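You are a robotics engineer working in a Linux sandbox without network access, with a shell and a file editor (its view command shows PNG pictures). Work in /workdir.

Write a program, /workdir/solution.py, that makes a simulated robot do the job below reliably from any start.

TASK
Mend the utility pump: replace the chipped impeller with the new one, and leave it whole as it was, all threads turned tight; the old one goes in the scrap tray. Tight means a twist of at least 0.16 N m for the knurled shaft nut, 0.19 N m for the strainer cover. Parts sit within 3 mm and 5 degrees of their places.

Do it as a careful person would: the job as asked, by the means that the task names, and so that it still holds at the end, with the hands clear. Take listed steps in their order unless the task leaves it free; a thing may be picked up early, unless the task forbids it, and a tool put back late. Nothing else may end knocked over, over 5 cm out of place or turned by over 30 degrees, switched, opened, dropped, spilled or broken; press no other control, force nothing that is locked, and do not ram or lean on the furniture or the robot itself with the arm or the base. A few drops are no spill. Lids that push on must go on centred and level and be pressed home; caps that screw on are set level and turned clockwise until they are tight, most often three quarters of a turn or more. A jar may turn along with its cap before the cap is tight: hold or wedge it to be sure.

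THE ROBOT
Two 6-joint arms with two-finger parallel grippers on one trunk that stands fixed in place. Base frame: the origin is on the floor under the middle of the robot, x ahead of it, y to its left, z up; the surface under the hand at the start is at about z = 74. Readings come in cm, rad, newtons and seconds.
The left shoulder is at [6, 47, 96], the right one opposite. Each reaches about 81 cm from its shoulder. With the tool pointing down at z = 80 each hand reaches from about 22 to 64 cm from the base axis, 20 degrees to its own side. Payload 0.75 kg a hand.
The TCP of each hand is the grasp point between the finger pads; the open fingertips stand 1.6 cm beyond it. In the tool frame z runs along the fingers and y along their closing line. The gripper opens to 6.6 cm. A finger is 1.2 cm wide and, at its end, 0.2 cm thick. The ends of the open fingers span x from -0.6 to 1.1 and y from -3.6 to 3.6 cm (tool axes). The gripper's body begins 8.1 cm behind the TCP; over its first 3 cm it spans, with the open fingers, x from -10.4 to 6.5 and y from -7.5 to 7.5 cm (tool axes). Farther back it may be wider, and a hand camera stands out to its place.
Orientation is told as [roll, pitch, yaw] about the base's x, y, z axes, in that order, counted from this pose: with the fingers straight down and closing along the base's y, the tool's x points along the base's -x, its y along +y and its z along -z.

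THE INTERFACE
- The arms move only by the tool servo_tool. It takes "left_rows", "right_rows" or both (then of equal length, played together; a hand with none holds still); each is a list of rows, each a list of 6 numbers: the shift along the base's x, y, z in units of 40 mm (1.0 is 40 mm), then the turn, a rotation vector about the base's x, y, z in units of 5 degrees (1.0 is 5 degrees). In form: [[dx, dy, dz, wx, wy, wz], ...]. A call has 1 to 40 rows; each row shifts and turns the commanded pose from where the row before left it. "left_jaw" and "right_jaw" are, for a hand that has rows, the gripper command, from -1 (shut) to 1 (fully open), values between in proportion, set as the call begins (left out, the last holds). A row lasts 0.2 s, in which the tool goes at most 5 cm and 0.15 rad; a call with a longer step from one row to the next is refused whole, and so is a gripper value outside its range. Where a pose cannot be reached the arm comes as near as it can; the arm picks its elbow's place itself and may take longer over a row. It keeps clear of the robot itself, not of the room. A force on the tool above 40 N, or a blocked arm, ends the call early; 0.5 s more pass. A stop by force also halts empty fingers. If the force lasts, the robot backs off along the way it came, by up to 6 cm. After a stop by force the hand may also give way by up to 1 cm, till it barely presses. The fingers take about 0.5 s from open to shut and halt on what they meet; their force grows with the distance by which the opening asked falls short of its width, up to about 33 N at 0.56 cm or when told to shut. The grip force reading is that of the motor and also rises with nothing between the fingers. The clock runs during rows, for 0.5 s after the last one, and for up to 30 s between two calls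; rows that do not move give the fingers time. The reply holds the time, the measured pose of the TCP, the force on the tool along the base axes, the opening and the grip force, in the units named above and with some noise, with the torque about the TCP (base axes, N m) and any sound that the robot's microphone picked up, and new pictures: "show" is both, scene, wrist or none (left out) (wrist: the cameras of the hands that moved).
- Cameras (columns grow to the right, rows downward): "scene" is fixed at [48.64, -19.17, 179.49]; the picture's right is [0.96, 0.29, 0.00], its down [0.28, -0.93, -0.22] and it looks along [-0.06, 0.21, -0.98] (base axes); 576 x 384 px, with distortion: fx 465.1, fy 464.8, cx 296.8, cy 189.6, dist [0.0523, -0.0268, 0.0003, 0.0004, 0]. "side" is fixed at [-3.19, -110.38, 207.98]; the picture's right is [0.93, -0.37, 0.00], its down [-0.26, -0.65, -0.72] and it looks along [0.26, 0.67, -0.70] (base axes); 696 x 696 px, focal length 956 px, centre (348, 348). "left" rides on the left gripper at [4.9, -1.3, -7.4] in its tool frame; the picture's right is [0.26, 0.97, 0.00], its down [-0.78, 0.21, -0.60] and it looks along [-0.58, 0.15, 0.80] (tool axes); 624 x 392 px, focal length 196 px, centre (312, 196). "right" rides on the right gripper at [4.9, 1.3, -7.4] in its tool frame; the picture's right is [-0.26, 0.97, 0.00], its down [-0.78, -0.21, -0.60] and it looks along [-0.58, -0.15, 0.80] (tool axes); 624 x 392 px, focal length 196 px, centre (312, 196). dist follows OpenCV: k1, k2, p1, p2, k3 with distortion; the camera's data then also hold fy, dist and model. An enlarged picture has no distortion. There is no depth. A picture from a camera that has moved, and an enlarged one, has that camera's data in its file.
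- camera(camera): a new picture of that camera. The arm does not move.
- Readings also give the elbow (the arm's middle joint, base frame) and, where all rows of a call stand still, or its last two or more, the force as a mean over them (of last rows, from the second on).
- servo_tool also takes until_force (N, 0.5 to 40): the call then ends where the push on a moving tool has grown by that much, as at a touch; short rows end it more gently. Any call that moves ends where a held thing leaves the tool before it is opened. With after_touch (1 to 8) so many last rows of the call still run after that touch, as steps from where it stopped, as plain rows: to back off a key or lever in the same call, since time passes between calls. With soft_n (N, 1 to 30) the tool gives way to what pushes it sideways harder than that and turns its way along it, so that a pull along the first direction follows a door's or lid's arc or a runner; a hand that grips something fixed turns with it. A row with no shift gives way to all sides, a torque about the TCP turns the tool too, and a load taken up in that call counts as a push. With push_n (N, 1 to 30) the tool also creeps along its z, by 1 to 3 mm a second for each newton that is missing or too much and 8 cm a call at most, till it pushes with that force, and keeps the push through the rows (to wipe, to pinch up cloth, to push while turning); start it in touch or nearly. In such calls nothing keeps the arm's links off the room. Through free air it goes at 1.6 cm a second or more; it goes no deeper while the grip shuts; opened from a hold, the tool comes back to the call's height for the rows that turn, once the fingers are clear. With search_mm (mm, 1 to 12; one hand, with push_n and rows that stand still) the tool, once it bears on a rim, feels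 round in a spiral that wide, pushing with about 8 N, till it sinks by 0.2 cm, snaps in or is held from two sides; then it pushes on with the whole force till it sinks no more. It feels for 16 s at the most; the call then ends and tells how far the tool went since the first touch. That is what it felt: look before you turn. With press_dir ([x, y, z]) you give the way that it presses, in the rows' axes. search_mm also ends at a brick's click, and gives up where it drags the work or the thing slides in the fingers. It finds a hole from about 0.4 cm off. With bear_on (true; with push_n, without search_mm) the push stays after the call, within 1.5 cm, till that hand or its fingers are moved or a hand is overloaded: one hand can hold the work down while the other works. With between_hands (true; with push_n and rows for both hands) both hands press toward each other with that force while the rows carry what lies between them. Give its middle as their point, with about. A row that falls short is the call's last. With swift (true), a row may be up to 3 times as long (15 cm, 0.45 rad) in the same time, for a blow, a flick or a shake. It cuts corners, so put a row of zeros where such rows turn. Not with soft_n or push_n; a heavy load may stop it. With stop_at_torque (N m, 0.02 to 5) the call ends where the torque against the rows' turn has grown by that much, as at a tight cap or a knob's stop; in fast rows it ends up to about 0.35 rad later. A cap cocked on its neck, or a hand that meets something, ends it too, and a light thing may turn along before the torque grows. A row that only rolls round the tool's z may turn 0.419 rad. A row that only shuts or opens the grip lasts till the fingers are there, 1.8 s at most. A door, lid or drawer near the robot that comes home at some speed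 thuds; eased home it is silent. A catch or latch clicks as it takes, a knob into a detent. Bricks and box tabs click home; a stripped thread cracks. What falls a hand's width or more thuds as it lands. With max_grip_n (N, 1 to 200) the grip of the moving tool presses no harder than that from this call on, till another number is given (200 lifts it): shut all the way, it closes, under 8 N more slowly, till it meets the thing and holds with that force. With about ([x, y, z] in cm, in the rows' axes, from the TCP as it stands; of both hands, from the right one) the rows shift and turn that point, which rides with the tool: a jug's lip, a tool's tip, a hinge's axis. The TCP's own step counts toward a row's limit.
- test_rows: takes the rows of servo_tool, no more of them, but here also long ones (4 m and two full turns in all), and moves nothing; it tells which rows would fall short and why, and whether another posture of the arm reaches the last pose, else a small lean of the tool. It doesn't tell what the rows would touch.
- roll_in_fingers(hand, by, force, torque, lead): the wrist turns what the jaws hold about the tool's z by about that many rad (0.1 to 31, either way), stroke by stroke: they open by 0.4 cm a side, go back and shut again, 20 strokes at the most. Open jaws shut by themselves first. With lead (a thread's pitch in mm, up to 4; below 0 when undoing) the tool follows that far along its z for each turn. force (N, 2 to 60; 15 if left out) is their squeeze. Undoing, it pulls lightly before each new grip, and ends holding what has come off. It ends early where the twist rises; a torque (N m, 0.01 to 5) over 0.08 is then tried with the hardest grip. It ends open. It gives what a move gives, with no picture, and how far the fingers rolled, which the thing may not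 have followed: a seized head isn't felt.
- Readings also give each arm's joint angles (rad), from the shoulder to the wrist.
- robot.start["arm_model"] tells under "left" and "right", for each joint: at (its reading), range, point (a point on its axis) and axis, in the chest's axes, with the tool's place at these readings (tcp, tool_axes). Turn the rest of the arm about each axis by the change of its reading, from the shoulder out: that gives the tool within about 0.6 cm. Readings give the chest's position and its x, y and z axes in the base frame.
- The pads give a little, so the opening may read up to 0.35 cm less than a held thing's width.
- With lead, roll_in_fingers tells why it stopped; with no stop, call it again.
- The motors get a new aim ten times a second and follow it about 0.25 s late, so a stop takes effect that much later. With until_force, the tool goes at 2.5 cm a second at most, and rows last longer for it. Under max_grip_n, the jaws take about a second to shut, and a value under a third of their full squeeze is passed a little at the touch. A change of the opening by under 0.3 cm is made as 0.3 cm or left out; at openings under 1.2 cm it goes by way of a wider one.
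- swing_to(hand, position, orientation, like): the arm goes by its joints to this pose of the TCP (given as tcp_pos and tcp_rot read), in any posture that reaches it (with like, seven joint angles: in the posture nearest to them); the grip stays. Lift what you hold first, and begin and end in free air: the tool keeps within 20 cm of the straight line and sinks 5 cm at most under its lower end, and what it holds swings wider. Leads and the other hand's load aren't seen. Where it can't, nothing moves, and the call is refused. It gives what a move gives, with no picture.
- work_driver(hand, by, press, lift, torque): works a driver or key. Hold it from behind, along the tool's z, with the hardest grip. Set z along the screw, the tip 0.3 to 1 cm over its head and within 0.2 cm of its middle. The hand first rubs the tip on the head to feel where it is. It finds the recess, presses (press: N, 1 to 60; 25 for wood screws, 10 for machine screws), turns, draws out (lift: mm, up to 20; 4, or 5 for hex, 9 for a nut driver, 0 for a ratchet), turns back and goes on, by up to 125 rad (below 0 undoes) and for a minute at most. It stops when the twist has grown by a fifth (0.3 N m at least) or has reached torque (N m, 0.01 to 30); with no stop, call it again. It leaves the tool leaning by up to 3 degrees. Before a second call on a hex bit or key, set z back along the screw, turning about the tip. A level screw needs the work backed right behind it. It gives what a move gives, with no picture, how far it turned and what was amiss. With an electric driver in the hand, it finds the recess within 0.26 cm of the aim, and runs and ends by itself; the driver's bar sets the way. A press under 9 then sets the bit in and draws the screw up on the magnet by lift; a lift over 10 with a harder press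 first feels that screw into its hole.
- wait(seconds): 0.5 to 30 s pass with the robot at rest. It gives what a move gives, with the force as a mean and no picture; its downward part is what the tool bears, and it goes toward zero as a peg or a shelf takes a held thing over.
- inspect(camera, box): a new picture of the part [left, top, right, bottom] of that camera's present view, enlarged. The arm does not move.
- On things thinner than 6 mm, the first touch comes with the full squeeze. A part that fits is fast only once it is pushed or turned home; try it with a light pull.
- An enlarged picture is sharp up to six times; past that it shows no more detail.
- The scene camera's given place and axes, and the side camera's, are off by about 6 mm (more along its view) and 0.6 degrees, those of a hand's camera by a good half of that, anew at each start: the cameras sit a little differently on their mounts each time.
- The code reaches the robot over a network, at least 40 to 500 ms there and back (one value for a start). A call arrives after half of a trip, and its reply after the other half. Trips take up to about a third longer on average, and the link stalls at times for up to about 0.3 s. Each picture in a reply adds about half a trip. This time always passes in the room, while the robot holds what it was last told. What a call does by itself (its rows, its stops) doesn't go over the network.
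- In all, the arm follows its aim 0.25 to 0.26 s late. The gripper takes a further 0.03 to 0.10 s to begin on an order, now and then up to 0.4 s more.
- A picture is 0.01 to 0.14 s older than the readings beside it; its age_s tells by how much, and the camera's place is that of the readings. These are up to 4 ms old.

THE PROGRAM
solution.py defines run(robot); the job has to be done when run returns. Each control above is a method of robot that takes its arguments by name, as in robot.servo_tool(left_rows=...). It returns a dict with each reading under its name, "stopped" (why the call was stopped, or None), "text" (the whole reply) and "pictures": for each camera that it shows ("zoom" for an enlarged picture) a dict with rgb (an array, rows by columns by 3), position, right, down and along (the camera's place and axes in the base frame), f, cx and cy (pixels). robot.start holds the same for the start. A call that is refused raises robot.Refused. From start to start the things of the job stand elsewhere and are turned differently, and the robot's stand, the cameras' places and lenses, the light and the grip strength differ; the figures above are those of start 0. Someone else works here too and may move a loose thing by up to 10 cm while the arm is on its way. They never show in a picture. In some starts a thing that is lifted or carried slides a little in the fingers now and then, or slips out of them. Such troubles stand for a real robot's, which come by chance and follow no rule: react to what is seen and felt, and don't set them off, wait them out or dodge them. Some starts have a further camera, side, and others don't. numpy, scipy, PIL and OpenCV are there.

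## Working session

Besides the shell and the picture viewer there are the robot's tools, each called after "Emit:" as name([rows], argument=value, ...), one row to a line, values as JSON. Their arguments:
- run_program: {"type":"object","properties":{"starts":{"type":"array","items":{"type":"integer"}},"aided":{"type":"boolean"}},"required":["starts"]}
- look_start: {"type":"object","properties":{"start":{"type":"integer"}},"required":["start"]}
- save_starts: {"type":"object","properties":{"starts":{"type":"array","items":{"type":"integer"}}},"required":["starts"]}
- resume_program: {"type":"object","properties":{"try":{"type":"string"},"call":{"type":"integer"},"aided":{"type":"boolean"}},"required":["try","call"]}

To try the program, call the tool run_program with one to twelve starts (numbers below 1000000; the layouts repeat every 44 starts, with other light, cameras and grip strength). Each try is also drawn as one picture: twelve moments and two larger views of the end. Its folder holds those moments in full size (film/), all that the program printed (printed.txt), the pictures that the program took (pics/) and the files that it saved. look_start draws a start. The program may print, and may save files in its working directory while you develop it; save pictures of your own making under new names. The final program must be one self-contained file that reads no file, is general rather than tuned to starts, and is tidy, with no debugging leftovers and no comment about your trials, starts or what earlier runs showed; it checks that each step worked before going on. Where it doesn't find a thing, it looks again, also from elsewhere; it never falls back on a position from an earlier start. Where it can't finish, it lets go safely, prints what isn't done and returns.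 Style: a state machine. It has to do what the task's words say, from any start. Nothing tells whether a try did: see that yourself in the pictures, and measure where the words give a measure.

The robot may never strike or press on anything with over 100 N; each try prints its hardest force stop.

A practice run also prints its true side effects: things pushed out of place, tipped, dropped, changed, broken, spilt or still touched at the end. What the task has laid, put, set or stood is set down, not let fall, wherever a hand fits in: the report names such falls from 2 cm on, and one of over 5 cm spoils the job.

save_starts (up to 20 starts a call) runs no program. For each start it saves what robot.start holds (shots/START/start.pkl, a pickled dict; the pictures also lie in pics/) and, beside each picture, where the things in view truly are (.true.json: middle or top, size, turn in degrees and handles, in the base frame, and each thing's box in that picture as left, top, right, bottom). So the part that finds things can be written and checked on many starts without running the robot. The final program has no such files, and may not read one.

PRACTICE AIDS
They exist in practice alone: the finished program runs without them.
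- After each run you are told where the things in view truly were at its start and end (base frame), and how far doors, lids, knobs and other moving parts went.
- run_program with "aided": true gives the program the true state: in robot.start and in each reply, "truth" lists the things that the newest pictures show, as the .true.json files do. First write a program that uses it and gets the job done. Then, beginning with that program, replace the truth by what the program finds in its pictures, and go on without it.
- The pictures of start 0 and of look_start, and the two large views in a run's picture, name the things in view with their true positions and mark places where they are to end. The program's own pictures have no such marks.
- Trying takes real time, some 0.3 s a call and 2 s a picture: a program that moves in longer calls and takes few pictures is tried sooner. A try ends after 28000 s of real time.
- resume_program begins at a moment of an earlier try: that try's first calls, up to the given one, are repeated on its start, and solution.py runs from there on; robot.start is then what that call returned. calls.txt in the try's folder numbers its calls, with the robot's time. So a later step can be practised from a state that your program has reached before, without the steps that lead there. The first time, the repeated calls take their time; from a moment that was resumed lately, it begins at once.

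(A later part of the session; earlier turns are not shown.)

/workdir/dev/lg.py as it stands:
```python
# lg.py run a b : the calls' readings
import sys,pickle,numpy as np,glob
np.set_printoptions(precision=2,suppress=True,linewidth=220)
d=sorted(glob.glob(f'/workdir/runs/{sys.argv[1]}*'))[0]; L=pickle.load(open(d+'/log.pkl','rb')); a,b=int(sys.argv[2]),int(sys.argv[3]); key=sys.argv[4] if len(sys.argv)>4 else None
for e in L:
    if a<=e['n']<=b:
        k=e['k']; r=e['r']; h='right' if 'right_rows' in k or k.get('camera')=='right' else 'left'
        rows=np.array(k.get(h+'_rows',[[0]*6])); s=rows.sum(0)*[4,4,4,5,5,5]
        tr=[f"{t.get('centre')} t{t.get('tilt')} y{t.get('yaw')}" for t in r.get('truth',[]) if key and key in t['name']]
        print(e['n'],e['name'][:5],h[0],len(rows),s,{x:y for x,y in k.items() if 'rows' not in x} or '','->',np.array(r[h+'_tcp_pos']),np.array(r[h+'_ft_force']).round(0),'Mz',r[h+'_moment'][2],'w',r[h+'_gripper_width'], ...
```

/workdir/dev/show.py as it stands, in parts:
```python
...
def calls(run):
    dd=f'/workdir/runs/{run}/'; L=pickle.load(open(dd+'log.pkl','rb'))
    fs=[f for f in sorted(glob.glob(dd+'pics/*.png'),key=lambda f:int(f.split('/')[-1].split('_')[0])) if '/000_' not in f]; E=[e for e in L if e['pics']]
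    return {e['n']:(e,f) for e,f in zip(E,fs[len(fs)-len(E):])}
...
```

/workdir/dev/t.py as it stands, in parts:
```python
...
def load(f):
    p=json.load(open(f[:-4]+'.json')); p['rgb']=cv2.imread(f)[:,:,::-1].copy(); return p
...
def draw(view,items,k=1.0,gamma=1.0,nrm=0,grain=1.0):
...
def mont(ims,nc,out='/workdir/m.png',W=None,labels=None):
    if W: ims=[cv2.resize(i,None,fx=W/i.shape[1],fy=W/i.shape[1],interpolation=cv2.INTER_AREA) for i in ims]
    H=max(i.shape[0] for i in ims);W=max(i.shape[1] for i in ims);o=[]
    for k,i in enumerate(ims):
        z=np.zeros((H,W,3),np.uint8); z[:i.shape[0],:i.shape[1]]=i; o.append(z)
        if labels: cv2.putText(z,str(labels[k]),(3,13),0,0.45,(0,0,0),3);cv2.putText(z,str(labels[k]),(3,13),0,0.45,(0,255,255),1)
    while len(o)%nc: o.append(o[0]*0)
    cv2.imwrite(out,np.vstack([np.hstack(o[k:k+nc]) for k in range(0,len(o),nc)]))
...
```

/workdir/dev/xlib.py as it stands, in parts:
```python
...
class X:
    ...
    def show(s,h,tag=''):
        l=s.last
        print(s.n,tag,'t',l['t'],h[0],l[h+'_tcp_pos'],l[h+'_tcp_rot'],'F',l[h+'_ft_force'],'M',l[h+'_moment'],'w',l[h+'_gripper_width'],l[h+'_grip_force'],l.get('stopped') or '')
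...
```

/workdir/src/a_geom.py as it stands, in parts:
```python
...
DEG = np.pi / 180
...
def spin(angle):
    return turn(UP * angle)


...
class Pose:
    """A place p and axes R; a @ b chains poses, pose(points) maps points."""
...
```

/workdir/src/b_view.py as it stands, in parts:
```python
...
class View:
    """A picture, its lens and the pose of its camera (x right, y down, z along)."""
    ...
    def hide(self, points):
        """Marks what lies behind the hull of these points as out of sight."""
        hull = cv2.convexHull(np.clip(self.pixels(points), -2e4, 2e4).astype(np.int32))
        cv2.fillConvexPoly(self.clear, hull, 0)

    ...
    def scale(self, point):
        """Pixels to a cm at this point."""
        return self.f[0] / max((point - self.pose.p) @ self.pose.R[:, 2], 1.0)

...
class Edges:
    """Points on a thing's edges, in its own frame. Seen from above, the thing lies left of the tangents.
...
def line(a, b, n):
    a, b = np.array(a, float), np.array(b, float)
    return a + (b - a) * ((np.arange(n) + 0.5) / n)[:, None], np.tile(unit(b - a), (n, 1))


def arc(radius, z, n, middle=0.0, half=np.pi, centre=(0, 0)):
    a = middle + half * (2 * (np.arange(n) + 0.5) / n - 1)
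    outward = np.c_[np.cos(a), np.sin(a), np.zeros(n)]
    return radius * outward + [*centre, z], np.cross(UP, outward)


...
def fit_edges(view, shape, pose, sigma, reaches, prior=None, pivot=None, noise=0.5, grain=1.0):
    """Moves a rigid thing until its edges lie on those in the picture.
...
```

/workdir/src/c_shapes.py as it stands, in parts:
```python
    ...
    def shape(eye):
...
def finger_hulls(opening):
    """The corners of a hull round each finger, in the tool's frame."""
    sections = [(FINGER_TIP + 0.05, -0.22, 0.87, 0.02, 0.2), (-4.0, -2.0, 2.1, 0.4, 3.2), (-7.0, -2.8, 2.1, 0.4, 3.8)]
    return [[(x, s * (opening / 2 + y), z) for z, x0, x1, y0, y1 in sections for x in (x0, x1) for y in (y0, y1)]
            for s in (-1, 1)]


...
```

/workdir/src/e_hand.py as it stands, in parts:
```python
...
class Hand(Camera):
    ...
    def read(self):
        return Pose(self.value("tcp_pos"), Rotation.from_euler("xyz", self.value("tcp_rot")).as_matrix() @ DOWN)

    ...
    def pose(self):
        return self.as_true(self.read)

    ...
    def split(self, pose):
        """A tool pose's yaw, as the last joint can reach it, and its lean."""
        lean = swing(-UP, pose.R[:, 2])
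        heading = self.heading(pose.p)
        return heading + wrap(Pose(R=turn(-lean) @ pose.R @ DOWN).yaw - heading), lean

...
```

```bash
cd /workdir; grep -h "tray" runs/032_start9/trace.txt | sed -n '2,12p' | cut -c1-150; echo; grep -h "tray" runs/032_start18/trace.txt | sed -n '2,12p'| cut -c1-150; echo; awk '$1>=186 && $1<=222' runs/032_start10/trace.txt | cut -c1-190; echo;  awk '($1>=186 && $1<=204)||($1>=252&&$1<=284)' runs/032_start14/trace.txt | cut -c1-190
```

```text
22 t22     fit_thing scrap tray [ 57.93 -21.99  75.95] y-28 t0.2 [ 0 12 11  0] sh0.29 | [60.3, -25.1, 74.4] None y-118.0 tNone
23 t22     fit_thing scrap tray [30.65 -9.   73.63] y-0 t0.1 [ 0  0 13 20] sh0.41 | [60.3, -25.1, 74.4] None y-118.0 tNone
25 t22     fit_thing scrap tray [ 57.76 -21.66  76.2 ] y-28 t0.0 [ 0 12 11  0] sh0.29 | [60.3, -25.1, 74.4] None y-118.0 tNone
26 t22     fit_thing scrap tray [30.65 -8.96 73.66] y-0 t0.2 [ 0  0 15 20] sh0.44 | [60.3, -25.1, 74.4] None y-118.0 tNone
29 t35     fit_thing scrap tray [41.72 22.55 72.45] y1 t0.0 [20  0  0  1] sh0.34 | [60.3, -25.1, 74.4] None y-118.0 tNone
30 t35     fit_thing scrap tray [31.09 -5.3  73.58] y0 t0.0 [ 0  1 20  0] sh0.41 | [60.3, -25.1, 74.4] None y-118.0 tNone
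31 t35     fit_thing scrap tray [ 42.21 -13.18  72.03] y0 t0.1 [20  0  0  6] sh0.63 | [60.3, -25.1, 74.4] None y-118.0 tNone
35 t45     fit_thing scrap tray [ 60.45 -25.36  73.75] y-28 t2.6 [18  8 10 19] sh0.79 | [60.3, -25.1, 74.4] None y-118.0 tNone
231 t429     fit_thing scrap tray [ 61.5  -24.84  73.71] y-28 t0.5 [ 1  1 11 18] sh0.67 | [60.3, -25.1, 74.4] None y-118.0 tNone
234 t434     fit_thing scrap tray [ 61.17 -25.37  74.23] y-31 t1.4 [8 6 4 2] sh0.50 | [60.3, -25.1, 74.4] None y-118.0 tNone
242 t446     fit_thing scrap tray [ 61.25 -24.87  73.99] y-28 t1.0 [ 3  5 15 19] sh0.84 | [60.3, -25.1, 74.4] None y-118.0 tNone

225 t336     fit_thing scrap tray [ 55.46 -32.84  74.24] y-15 t0.1 [ 0 12 12 18] sh0.81 | [55.1, -33.8, 74.4] None y-106.0 tNone
228 t339     fit_thing scrap tray [ 55.09 -33.07  73.93] y-15 t0.7 [ 4 11  0 15] sh0.77 | [55.1, -33.8, 74.4] None y-106.0 tNone
234 t346     fit_thing scrap tray [ 55.54 -32.88  73.51] y-15 t0.5 [ 0 10 13 16] sh0.76 | [55.1, -33.8, 74.4] None y-106.0 tNone
237 t349     fit_thing scrap tray [ 55.28 -33.17  73.92] y-15 t0.9 [ 0 11  5 15] sh0.79 | [55.1, -33.8, 74.4] None y-106.0 tNone
243 t356     fit_thing scrap tray [ 55.55 -32.91  73.55] y-15 t0.5 [ 0  9 12 17] sh0.79 | [55.1, -33.8, 74.4] None y-106.0 tNone
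246 t359     fit_thing scrap tray [ 55.43 -33.22  73.84] y-16 t2.6 [ 4 10  3 14] sh0.89 | [55.1, -33.8, 74.4] None y-106.0 tNone
259 t379     fit_thing scrap tray [ 55.   -32.75  73.98] y-16 t2.2 [18 18 16 18] sh0.93 | [54.9, -33.6, 74.4] None y-106.0 tNone

186 t328    let_go [1]  l [47.56  3.41 79.9 ] y-46 [1.1 2.2] F[ 4. -4. -5.] Mz0.03 w6.59 
186 t328 STATE fetch old real 316
187 t330    go [1]  l [47.38  3.13 94.13] y-46 [-5.8 -3.4] F[-0.  0. -5.] Mz-0.07 w6.59 
188 t334    go [1]  l [ 30.26  46.34 105.58] y0 [-0.7 -0.1] F[ 4. -2.  2.] Mz0.06 w6.59 
189 t335    go [1]  l [ 30.21  46.62 104.81] y1 [-0.7 -0. ] F[ 6. -1.  4.] Mz0.13 w6.59 
190 t339    go [1]  r [46.64 -2.01 88.9 ] y75 [23.8 -4.6] F[-10. -11.  -0.] Mz-0.1 w6.59 
191 t339     fit_board [41  0 15  8] d[0.98 0.17 0.36] [ 0.8 -0.4 -1.5] err[0.3 1.  0.2]
193 t339     fit_thing chipped impeller [47.59  3.14 75.43] y-14 t0.3 [ 1 12  2 14 14  1 44 27 28] sh0.70 | [45.6, 3.7, 76.1] [75.4, 76.7] y-104.0 t0
194 t342    go [1]  r [47.17  2.65 85.06] y75 [23.9 -4.5] F[ -9. -11.   1.] Mz0.06 w6.59 
195 t343    go [1]  r [47.44  2.92 82.27] y75 [24.5 -5. ] F[3. 2. 3.] Mz-0.05 w6.59 
196 t344    level [1]  r [47.6   2.78 81.74] y75 [24.1 -6. ] F[6. 6. 1.] Mz0.01 w6.59 
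197 t344     fit_thing chipped impeller [47.7   3.2  75.35] y-14 t0.1 [ 1 12  4 14 14  2 37 28 30] sh0.70 | [45.6, 3.7, 76.1] [75.4, 76.7] y-104.0 t0
197 t344    level [0]  r [47.6   2.78 81.74] y75 [24.1 -6. ] F[6. 6. 1.] Mz0.01 w6.59 
200 t349    settle [3] True r [47.65  3.01 79.52] y75 [23.6 -5.7] F[-12. -14.   2.] Mz-0.03 w6.59 
201 t349     fit_thing chipped impeller [47.62  3.18 75.39] y-14 t0.5 [ 3 13  3 14 14  1 47 20 22] sh0.67 | [45.6, 3.7, 76.1] [75.4, 76.7] y-104.0 t0
201 t349    level [0]  r [47.65  3.01 79.52] y75 [23.6 -5.7] F[-12. -14.   2.] Mz-0.03 w6.59 
204 t354    settle [3] True r [47.56  3.07 77.62] y75 [23.9 -6. ] F[ 7.  7. -0.] Mz0.09 w6.59 
206 t357    grab [2] False r [47.55  3.09 77.83] y75 [24.1 -6.4] F[6. 5. 2.] Mz0.09 w6.59 
207 t360    let_go [1]  r [47.07  2.7  80.68] y75 [22.3 -4.7] F[-1. -1. -6.] Mz0.04 w6.59 
207 t360 STATE pass old on real 335
208 t361    go [1]  r [46.27  2.39 83.19] y75 [21.  -1.9] F[-1. -1. -5.] Mz0.11 w6.59 
209 t362    go [1]  r [46.68  2.56 84.99] y75 [21.1 -1.8] F[-2. -1. -6.] Mz0.05 w6.59 
210 t363    go [1]  r [46.98 -1.31 89.34] y75 [23.2 -3.8] F[14. 14. -2.] Mz-0.02 w6.59 
211 t363     fit_board [42  0 16  5] d[-0.06 -0.    0.05] [0.1 0.  0.1] err[0.3 1.  0.2]
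213 t363     fit_thing chipped impeller [47.3   1.87 75.35] y26 t0.1 [13  2 12 14  0  1 38 28 30] sh0.68 | [45.3, 2.4, 76.1] [75.4, 76.7] y-124.0 t0
213 t363 STATE fetch old real 339
214 t367    go [1]  r [45.39 -2.26 89.49] y55 [ 19.9 -12.4] F[12. 12. -2.] Mz0.09 w6.59 
215 t367     fit_board [35  0 24 17] d[ 0.   -0.15 -0.26] [-0.3  0.  -0.1] err[0.2 1.  0.1]
217 t367     fit_thing chipped impeller [47.26  1.85 75.41] y26 t0.1 [13  3 13 14  1  3 42 28 30] sh0.72 | [45.3, 2.4, 76.1] [75.4, 76.7] y-124.0 t0
218 t370    go [1]  r [47.33  1.32 86.85] y55 [ 20.7 -12.9] F[-11. -14.  -1.] Mz0.06 w6.59 
219 t371    go [1]  r [47.64  1.59 83.52] y55 [ 21.3 -13.6] F[1. 2. 3.] Mz-0.05 w6.59 
220 t372    go [1]  r [47.58  1.54 82.62] y55 [ 21.2 -13.6] F[2. 3. 4.] Mz-0.03 w6.59 
221 t373    level [1]  r [47.55  1.41 82.39] y55 [ 20.3 -13.9] F[-3. -4.  2.] Mz0.03 w6.59 
222 t373     fit_thing chipped impeller [47.35  1.92 75.36] y26 t0.2 [11  4 14 14  2  1 39 29 30] sh0.71 | [45.3, 2.4, 76.1] [75.4, 76.7] y-124.0 t0
222 t373    level [0]  r [47.55  1.41 82.39] y55 [ 20.3 -13.9] F[-3. -4.  2.] Mz0.03 w6.59 

186 t313    let_go [1]  l [ 27.78 -13.95  79.65] y-70 [-15.9  -5.9] F[ 2. -4. -6.] Mz-0.08 w6.55 
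186 t313 STATE fetch old real 307
187 t314    go [1]  l [ 27.5  -14.01  90.61] y-71 [-19.3  -6. ] F[ 2. -8. -4.] Mz-0.03 w6.55 
188 t316    go [1]  l [ 27.5  -14.07  91.89] y-71 [-19.7  -6.1] F[ 1. -2. -4.] Mz-0.02 w6.55 
189 t321    go [1]  l [ 30.19  46.51 105.62] y-0 [-1.2  0.7] F[-0. -1. -5.] Mz0.1 w6.55 
190 t322    go [1]  l [ 30.36  46.7  105.13] y-1 [-1.2  0.1] F[ 6. -1.  4.] Mz0.07 w6.55 
191 t326    go [1]  r [ 29.2  -18.11  89.86] y109 [13.6  6.8] F[-6. -7.  1.] Mz-0.02 w6.61 
192 t326     fit_board [20 14 50  0] d[ 1.05 -0.1   0.3 ] [ 0.1 -0.6 -0.9] err[0.2 0.7 0.1]
194 t326     fit_thing chipped impeller [ 28.11 -15.34  75.58] y17 t0.8 [12  7 14 14  2  2 47 28 25] sh0.74 | [28.2, -15.4, 76.1] [75.4, 76.7] y-132.0 t0
195 t328    go [1]  r [ 28.33 -15.35  86.15] y107 [14.6  5.5] F[ 1. -0.  3.] Mz0.19 w6.61 
196 t330    go [1]  r [ 28.45 -15.19  82.81] y106 [14.7  5.3] F[2. 1. 4.] Mz-0.01 w6.61 
197 t331    level [1]  r [ 28.31 -15.21  82.61] y107 [14.4  4.8] F[3. 2. 2.] Mz0.09 w6.61 
198 t331     fit_thing chipped impeller [ 28.25 -15.06  76.61] y10 t0.5 [6 0 0 1 0 0 5 1 0] sh0.06 | [35.2, -15.8, 76.1] [75.4, 76.7] y-132.0 t0
198 t331 STATE pass old on real 320
199 t333    go [1]  r [ 27.69 -15.46  84.73] y107 [13.1  7.2] F[-0. -1. -6.] Mz0.05 w6.61 
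200 t334    go [1]  r [ 28.85 -17.88  89.57] y107 [13.4  7.1] F[-0.  0. -6.] Mz-0.04 w6.61 
201 t334     fit_board [18 14 50  0] d[-0.06  0.03 -0.  ] [0.  0.2 0. ] err[0.2 0.7 0.1]
203 t334     fit_thing chipped impeller [ 35.05 -15.69  75.43] y17 t0.5 [13  2 14 14  2  1 51 25 21] sh0.70 | [35.2, -15.8, 76.1] [75.4, 76.7] y-132.0 t0
203 t334 STATE fetch old real 324
204 t337    go [1]  r [ 35.65 -18.3   89.85] y106 [14.2  6.2] F[-8. -5. -0.] Mz-0.14 w6.61 
252 t398    go [1]  l [31.05 -6.38 95.43] y-92 [-10.1   1.8] F[-9. 17. -4.] Mz0.08 w6.55 
253 t399    go [1]  l [31.26 -6.48 88.88] y-92 [-10.1   1.5] F[ 0. -4.  3.] Mz0.07 w6.55 
254 t399     fit_board [14  0 17 39] d[-0.05  0.    0.1 ] [0.1 0.2 0.2] err[0.4 0.4 0.3]
256 t399     fit_thing new impeller [30.89 -7.2  76.17] y-1 t0.1 [14 14 14 14 13 14 45 28 30] sh0.91 | [31.0, -7.5, 76.9] [76.2, 77.5] y-90.0 t0
257 t401    go [1]  l [31.33 -7.   83.21] y-92 [-9.9  1.8] F[ 1. -1.  3.] Mz0.04 w6.55 
259 t404    level [2]  l [31.08 -6.88 82.07] y-92 [-9.4  0.7] F[ 2. -4. -1.] Mz-0.09 w6.55 
260 t404     fit_thing new impeller [30.96 -7.19 76.09] y-0 t0.3 [14 14 14 14 13 14 43 26 30] sh0.89 | [31.0, -7.5, 76.9] [76.2, 77.5] y-90.0 t0
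260 t404    level [0]  l [31.08 -6.88 82.07] y-92 [-9.4  0.7] F[ 2. -4. -1.] Mz-0.09 w6.55 
263 t408    settle [3] True l [30.99 -7.32 79.97] y-91 [-9.7  0.3] F[-6. 11.  3.] Mz-0.05 w6.55 
264 t408     fit_thing new impeller [30.98 -7.18 76.1 ] y-0 t0.3 [13 14 14 14 12 14 37 27 30] sh0.86 | [31.0, -7.5, 76.9] [76.2, 77.5] y-90.0 t0
264 t408    level [0]  l [30.99 -7.32 79.97] y-91 [-9.7  0.3] F[-6. 11.  3.] Mz-0.05 w6.55 
280 t427    settle [16] False l [31.19 -7.64 78.74] y-92 [-10.    0.4] F[ 4. -6.  0.] Mz-0.06 w6.55 
281 t430    let_go [1]  l [30.96 -7.31 82.  ] y-92 [-8.5  1.1] F[ 2. -1. -5.] Mz-0.05 w6.55 
281 t430 STATE re-lay new real 394
282 t432    go [1]  l [30.78 -6.2  88.05] y-92 [-8.   2.5] F[ 2. -4. -5.] Mz0.11 w6.55 
283 t433    go [1]  l [31.01 -6.12 89.33] y-92 [-8.   2.5] F[ 0. -1. -5.] Mz0.0 w6.55 
284 t433     fit_board [14  0 19 39] d[-0.05 -0.   -0.01] [ 0.   0.  -0.1] err[0.4 0.4 0.2]
```

```bash
cd /workdir; python3 dev/lg.py 032_start10 204 207 chipped | cut -c1-200; python3 dev/lg.py 032_start14 264 281 | cut -c1-160; python3 dev/show.py 032_start10 197 201; cp m.png m1.png;  python3 dev/show.py 032_start18 225 228 246; python3 - <<'E'
import cv2,numpy as np
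a=cv2.imread('/workdir/m1.png'); b=cv2.imread('/workdir/m.png'); z=np.zeros((a.shape[0],b.shape[1],3),np.uint8); z[:,:a.shape[1]]=a; cv2.imwrite('/workdir/m.png',np.vstack([z,b]))
E
```

```text
204 servo r 2 [-0.15 -0.19  0.    0.   -0.   -0.  ]  -> [45.7   3.39 77.88] [ 7.  7. -0.] Mz 0.09 w 6.59 [45.6, 3.7, 76.1] t0 y-104.0 
205 servo r 3 [0. 0. 0. 0. 0. 0.] {'right_jaw': -1.0} -> [45.68  3.44 78.28] [4. 4. 2.] Mz 0.0 w 4.72 [45.3, 2.3, 76.1] t0 y-124.0 
206 servo r 3 [0. 0. 0. 0. 0. 0.] {'right_jaw': 1.0} -> [45.69  3.41 78.09] [6. 5. 2.] Mz 0.09 w 6.59 [45.3, 2.4, 76.1] t0 y-124.0 
207 servo r 10 [ 0.  0.  5.  0. -0. -0.] {'right_jaw': 1.0} -> [45.21  3.02 80.94] [-1. -1. -6.] Mz 0.04 w 6.59 [45.3, 2.4, 76.1] t0 y-124.0 
264 inspe l 1 [0 0 0 0 0 0] {'camera': 'left', 'box': [199, 59, 422, 199]} -> [30.84 -7.9  80.19] [-6. 11.  3.] Mz -0.05 w 6.55 
265 servo l 5 [-0.04  0.01 -1.2  -0.   -0.   -0.  ]  -> [30.91 -8.08 79.3 ] [-2.  2.  3.] Mz -0.01 w 6.55 
266 servo l 3 [-0.1   0.16 -0.65 -0.   -0.    0.  ]  -> [30.65 -7.94 78.5 ] [ 1. -4.  3.] Mz 0.05 w 6.55 
267 servo l 2 [ 0.11  0.05 -0.09 -0.   -0.    0.  ]  -> [30.63 -7.93 78.45] [-2.  3.  3.] Mz 0.07 w 6.55 
268 servo l 2 [ 0.13  0.04  0.   -0.   -0.    0.  ]  -> [30.62 -7.91 78.41] [ 1. -3.  2.] Mz 0.03 w 6.55 
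269 servo l 2 [ 0.14  0.03  0.   -0.   -0.    0.  ]  -> [30.59 -7.87 78.39] [-5.  8.  3.] Mz 0.08 w 6.55 
270 servo l 2 [ 0.16 -0.01  0.   -0.   -0.    0.  ]  -> [30.59 -7.83 78.34] [-6. 10.  3.] Mz 0.08 w 6.55 
271 servo l 2 [ 0.16 -0.04  0.   -0.   -0.    0.  ]  -> [30.69 -7.81 78.26] [-8. 15.  1.] Mz 0.09 w 6.55 
272 servo l 2 [ 0.08 -0.06  0.   -0.   -0.    0.  ]  -> [30.78 -7.95 78.14] [-9. 15.  3.] Mz 0.1 w 6.55 
273 servo l 2 [ 0.01  0.05  0.16 -0.   -0.    0.  ]  -> [30.94 -7.87 78.14] [-5.  9.  2.] Mz 0.1 w 6.55 
274 servo l 2 [-0.12 -0.01  0.28 -0.   -0.    0.  ]  -> [30.92 -7.87 78.12] [ 3. -7. -1.] Mz 0.07 w 6.55 
275 servo l 2 [-0.1  -0.01  0.29 -0.   -0.    0.  ]  -> [30.9  -7.82 78.07] [  4. -10.  -2.] Mz 0.04 w 6.55 
276 servo l 2 [-0.08 -0.05  0.21 -0.   -0.    0.  ]  -> [30.85 -7.74 78.08] [  6. -12.  -3.] Mz -0.02 w 6.55 
277 servo l 2 [-0.04 -0.12  0.32 -0.   -0.    0.  ]  -> [30.76 -7.61 78.07] [ 2. -3. -4.] Mz -0.01 w 6.55 
278 servo l 3 [ 0.03 -0.23  0.33 -0.   -0.    0.  ]  -> [30.82 -7.79 78.61] [-3.  6. -3.] Mz -0.09 w 6.55 
279 servo l 2 [-0.01 -0.09 -0.17 -0.   -0.    0.  ]  -> [30.94 -8.02 78.93] [-5. 11.  0.] Mz -0.04 w 6.55 
280 servo l 3 [-0.11  0.1  -0.39 -0.   -0.    0.  ]  -> [31.04 -8.22 78.96] [ 4. -6.  0.] Mz -0.06 w 6.55 
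281 servo l 10 [ 0.  0.  5. -0. -0.  0.] {'left_jaw': 1.0} -> [30.81 -7.89 82.22] [ 2. -1. -5.] Mz -0.05 w 6.55 
```

View /workdir/m.png

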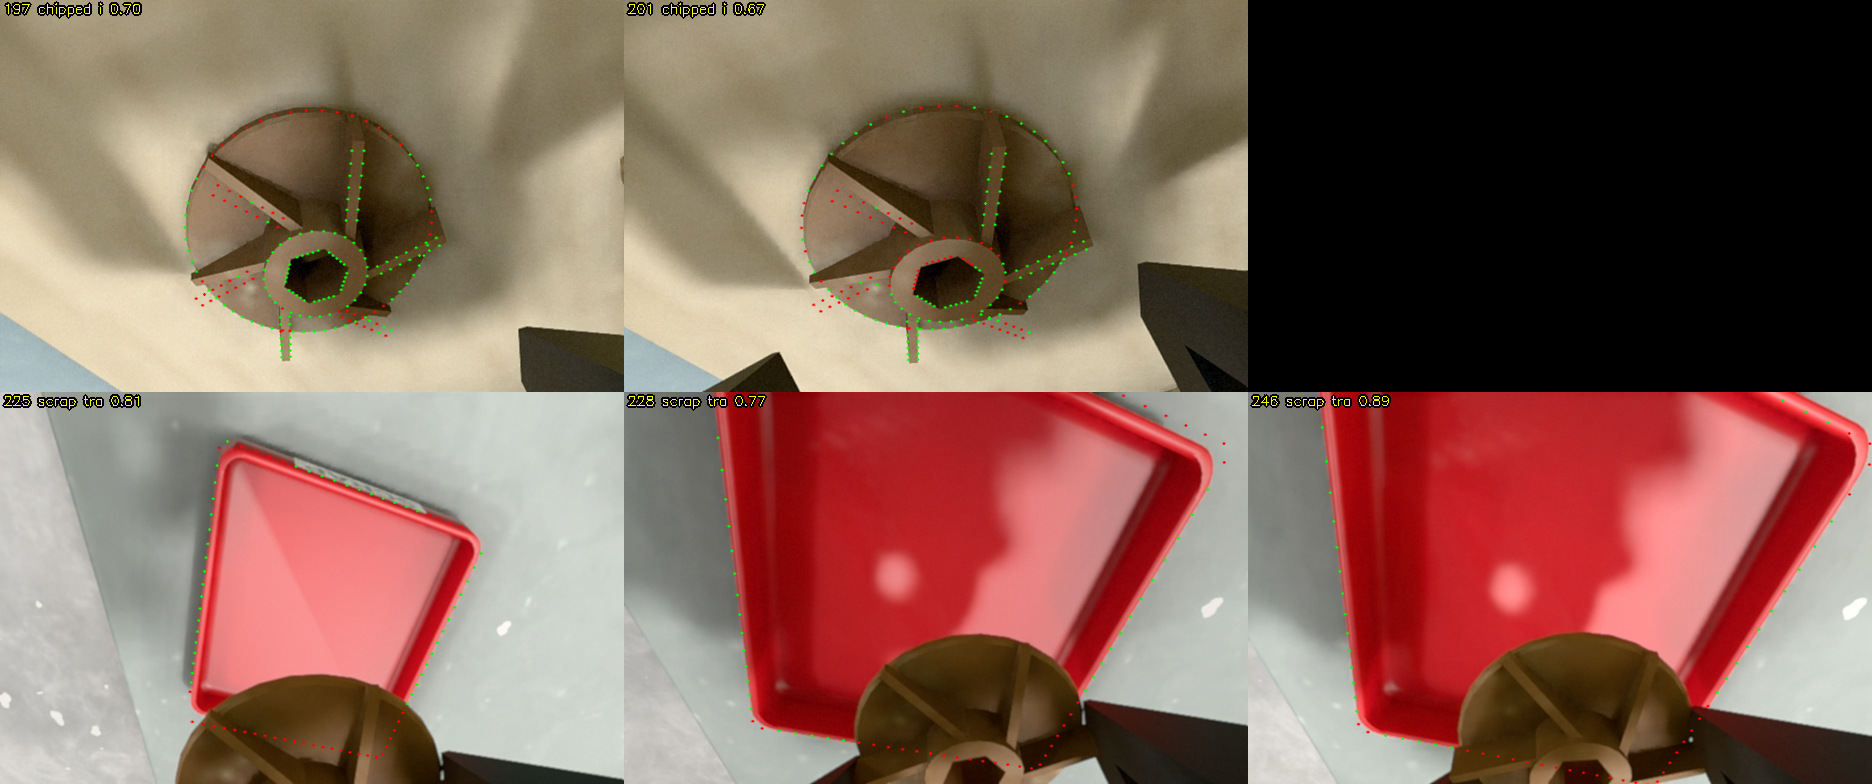

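```bash
cd /workdir; cat > dev/a26.py <<'E'
import sys; sys.argv=['x','032_start6']; __name__='x'
exec(open('/workdir/dev/show.py').read())
data=[]
for d in sorted(glob.glob('/workdir/runs/03[12]*')):
    try: CC=calls(d.split('/')[-1])
    except Exception: continue
    for n,(e,f) in CC.items():
        for x in e.get('fits',[]):
            if x[0]=='scrap tray' and x[3]>=0.5 and x[1][1]<-10 and x[1][0]>44:
                v=View(load(f),Pose(*e['vpose']))
                if 'tool' in e:
                    for h in finger_hulls(e['r'][e['side']+'_gripper_width']): v.hide(Pose(*e['tool'])(h))
                    if e.get('load'): v.hide(Pose(*e['tool'])(np.r_[arc(3.4,0.5,12,centre=(.3,0))[0],arc(3.4,2.2,12,centre=(.3,0))[0]]))
                data.append((v,Pose(x[1],x[2]),e['side'],e.get('load')))
print(len(data))
def mk(b,t,h,span):
    def shape(eye):
        G=[]
        for k in range(4):
            Q=spin(k*np.pi/2); e=Q.T@eye
            r,z=(b,0.0) if (e[0]-b)*h-(t-b)*e[2]>0 else (t,h)
            G.append(Edges(*line(Q@[r,-span,z],Q@[r,span,z],20),"red",1,0.08))
        return G
    return shape
for b,t,h,span in [(6,6,2.6,6),(6,6,2.6,5),(5.7,6,2.6,5),(5.4,6,2.6,5),(5.0,6,2.6,5),(5.7,6.2,2.6,5),(5.7,6,2.3,5),(5.7,6,2.9,5),(5.7,5.85,2.6,5)]:
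    S={}
    for v,p,side,ld in data:
        f=fit_edges(v,mk(b,t,h,span),p,[1,1,0.6,2*DEG,2*DEG,0.3],[12,7,5,3,2,2],grain=max(1.0,round(v.scale(p.p)/40,1)))
        S.setdefault((side in('left','right'),bool(ld)),[]).append((f.share,f.pose.p[2],np.all(f.agree>=0.25*f.seen-1)))
    print(b,t,h,span,{k:(len(s),np.mean(s,0).round(2).tolist(),round(np.min(s,0)[0],2)) for k,s in S.items()})
E
python3 dev/a26.py
```

```text
83
6 6 2.6 6 {(False, False): (25, [0.77, 73.18, 0.72], np.float64(0.64)), (True, True): (41, [0.82, 74.09, 0.88], np.float64(0.55)), (True, False): (17, [0.82, 73.93, 0.88], np.float64(0.6))}
6 6 2.6 5 {(False, False): (25, [0.85, 73.19, 0.76], np.float64(0.74)), (True, True): (41, [0.89, 74.09, 0.93], np.float64(0.67)), (True, False): (17, [0.88, 73.94, 0.88], np.float64(0.68))}
5.7 6 2.6 5 {(False, False): (25, [0.69, 73.52, 0.2], np.float64(0.5)), (True, True): (41, [0.89, 74.13, 0.9], np.float64(0.6)), (True, False): (17, [0.92, 74.05, 0.88], np.float64(0.75))}
5.4 6 2.6 5 {(False, False): (25, [0.75, 73.14, 0.36], np.float64(0.5)), (True, True): (41, [0.89, 74.13, 0.88], np.float64(0.38)), (True, False): (17, [0.93, 74.05, 1.0], np.float64(0.76))}
5.0 6 2.6 5 {(False, False): (25, [0.77, 73.19, 0.48], np.float64(0.5)), (True, True): (41, [0.89, 74.13, 0.88], np.float64(0.5)), (True, False): (17, [0.91, 74.04, 0.88], np.float64(0.69))}
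5.7 6.2 2.6 5 {(False, False): (25, [0.79, 73.44, 0.52], np.float64(0.5)), (True, True): (41, [0.88, 73.71, 0.85], np.float64(0.58)), (True, False): (17, [0.95, 73.49, 0.94], np.float64(0.79))}
5.7 6 2.3 5 {(False, False): (25, [0.67, 73.26, 0.16], np.float64(0.5)), (True, True): (41, [0.89, 74.33, 0.88], np.float64(0.57)), (True, False): (17, [0.92, 74.34, 0.94], np.float64(0.75))}
5.7 6 2.9 5 {(False, False): (25, [0.79, 73.7, 0.56], np.float64(0.5)), (True, True): (41, [0.89, 73.87, 0.9], np.float64(0.6)), (True, False): (17, [0.96, 73.75, 1.0], np.float64(0.86))}
5.7 5.85 2.6 5 {(False, False): (25, [0.68, 73.29, 0.12], np.float64(0.5)), (True, True): (41, [0.87, 74.35, 0.85], np.float64(0.56)), (True, False): (17, [0.93, 74.38, 0.94], np.float64(0.65))}
```

```bash
cd /workdir; cat > dev/a27.py <<'E'
import sys; sys.argv=['x','032_start9']; __name__='x'
exec(open('/workdir/dev/show.py').read())
ims=[]
for run,ns in (('032_start9',(21,22)),('032_start15',(26,28,33))):
    CC=calls(run)
    for n in ns:
        e,f=CC[n]; v=View(load(f),Pose(*e['vpose'])); print(run,n,e['side'],[(x[1],x[4],x[3]) for x in e.get('fits',[])])
        ims.append(draw(v,[(tray_shape,Pose(x[1],x[2])) for x in e.get('fits',[])]))
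mont(ims,3,W=576)
E
python3 dev/a27.py; grep "tray" runs/032_start15/trace.txt | head -8 | cut -c1-150
```

```text
032_start9 21 side []
032_start9 22 side [(array([ 57.931, -21.985,  75.947]), array([ 58.302, -20.18 ,  74.   ]), np.float64(0.2875))]
032_start15 26 left [(array([46.437, 25.148, 74.768]), array([47.151, 28.223, 74.   ]), np.float64(0.3230769230769231))]
032_start15 28 left [(array([35.97 , -8.157, 73.787]), array([ 34.963, -10.777,  74.   ]), np.float64(0.5952380952380952))]
032_start15 33 right [(array([ 57.784, -31.799,  73.335]), array([ 57.512, -31.588,  74.   ]), np.float64(0.85))]
19 t18     fit_thing scrap tray [ 57.09 -31.64  72.71] y24 t0.1 [ 1 18 18 18] sh0.69 | [57.8, -32.2, 74.4] None y-66.0 tNone
23 t18     fit_thing scrap tray [ 93.19 -18.38  75.85] y18 t0.1 [0 1 4 0] sh0.06 | [57.8, -32.2, 74.4] None y-66.0 tNone
26 t25     fit_thing scrap tray [46.44 25.15 74.77] y-2 t0.0 [20  0  0  1] sh0.32 | [57.8, -32.2, 74.4] None y-66.0 tNone
27 t25     fit_thing scrap tray [35.26 -2.25 70.95] y-1 t0.0 [ 0  1 20  0] sh0.34 | [57.8, -32.2, 74.4] None y-66.0 tNone
28 t25     fit_thing scrap tray [35.97 -8.16 73.79] y-1 t0.1 [ 0  1 20  4] sh0.60 | [57.8, -32.2, 74.4] None y-66.0 tNone
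33 t34     fit_thing scrap tray [ 57.78 -31.8   73.34] y24 t0.6 [19 18 13 18] sh0.85 | [57.8, -32.2, 74.4] None y-66.0 tNone
230 t368     fit_thing scrap tray [ 57.83 -31.69  73.91] y24 t0.5 [ 0 18 13  6] sh0.77 | [57.8, -32.2, 74.4] None y-66.0 tNone
233 t372     fit_thing scrap tray [ 57.63 -31.57  73.88] y24 t0.5 [ 0 13  5 12] sh0.88 | [57.8, -32.2, 74.4] None y-66.0 tNone
```

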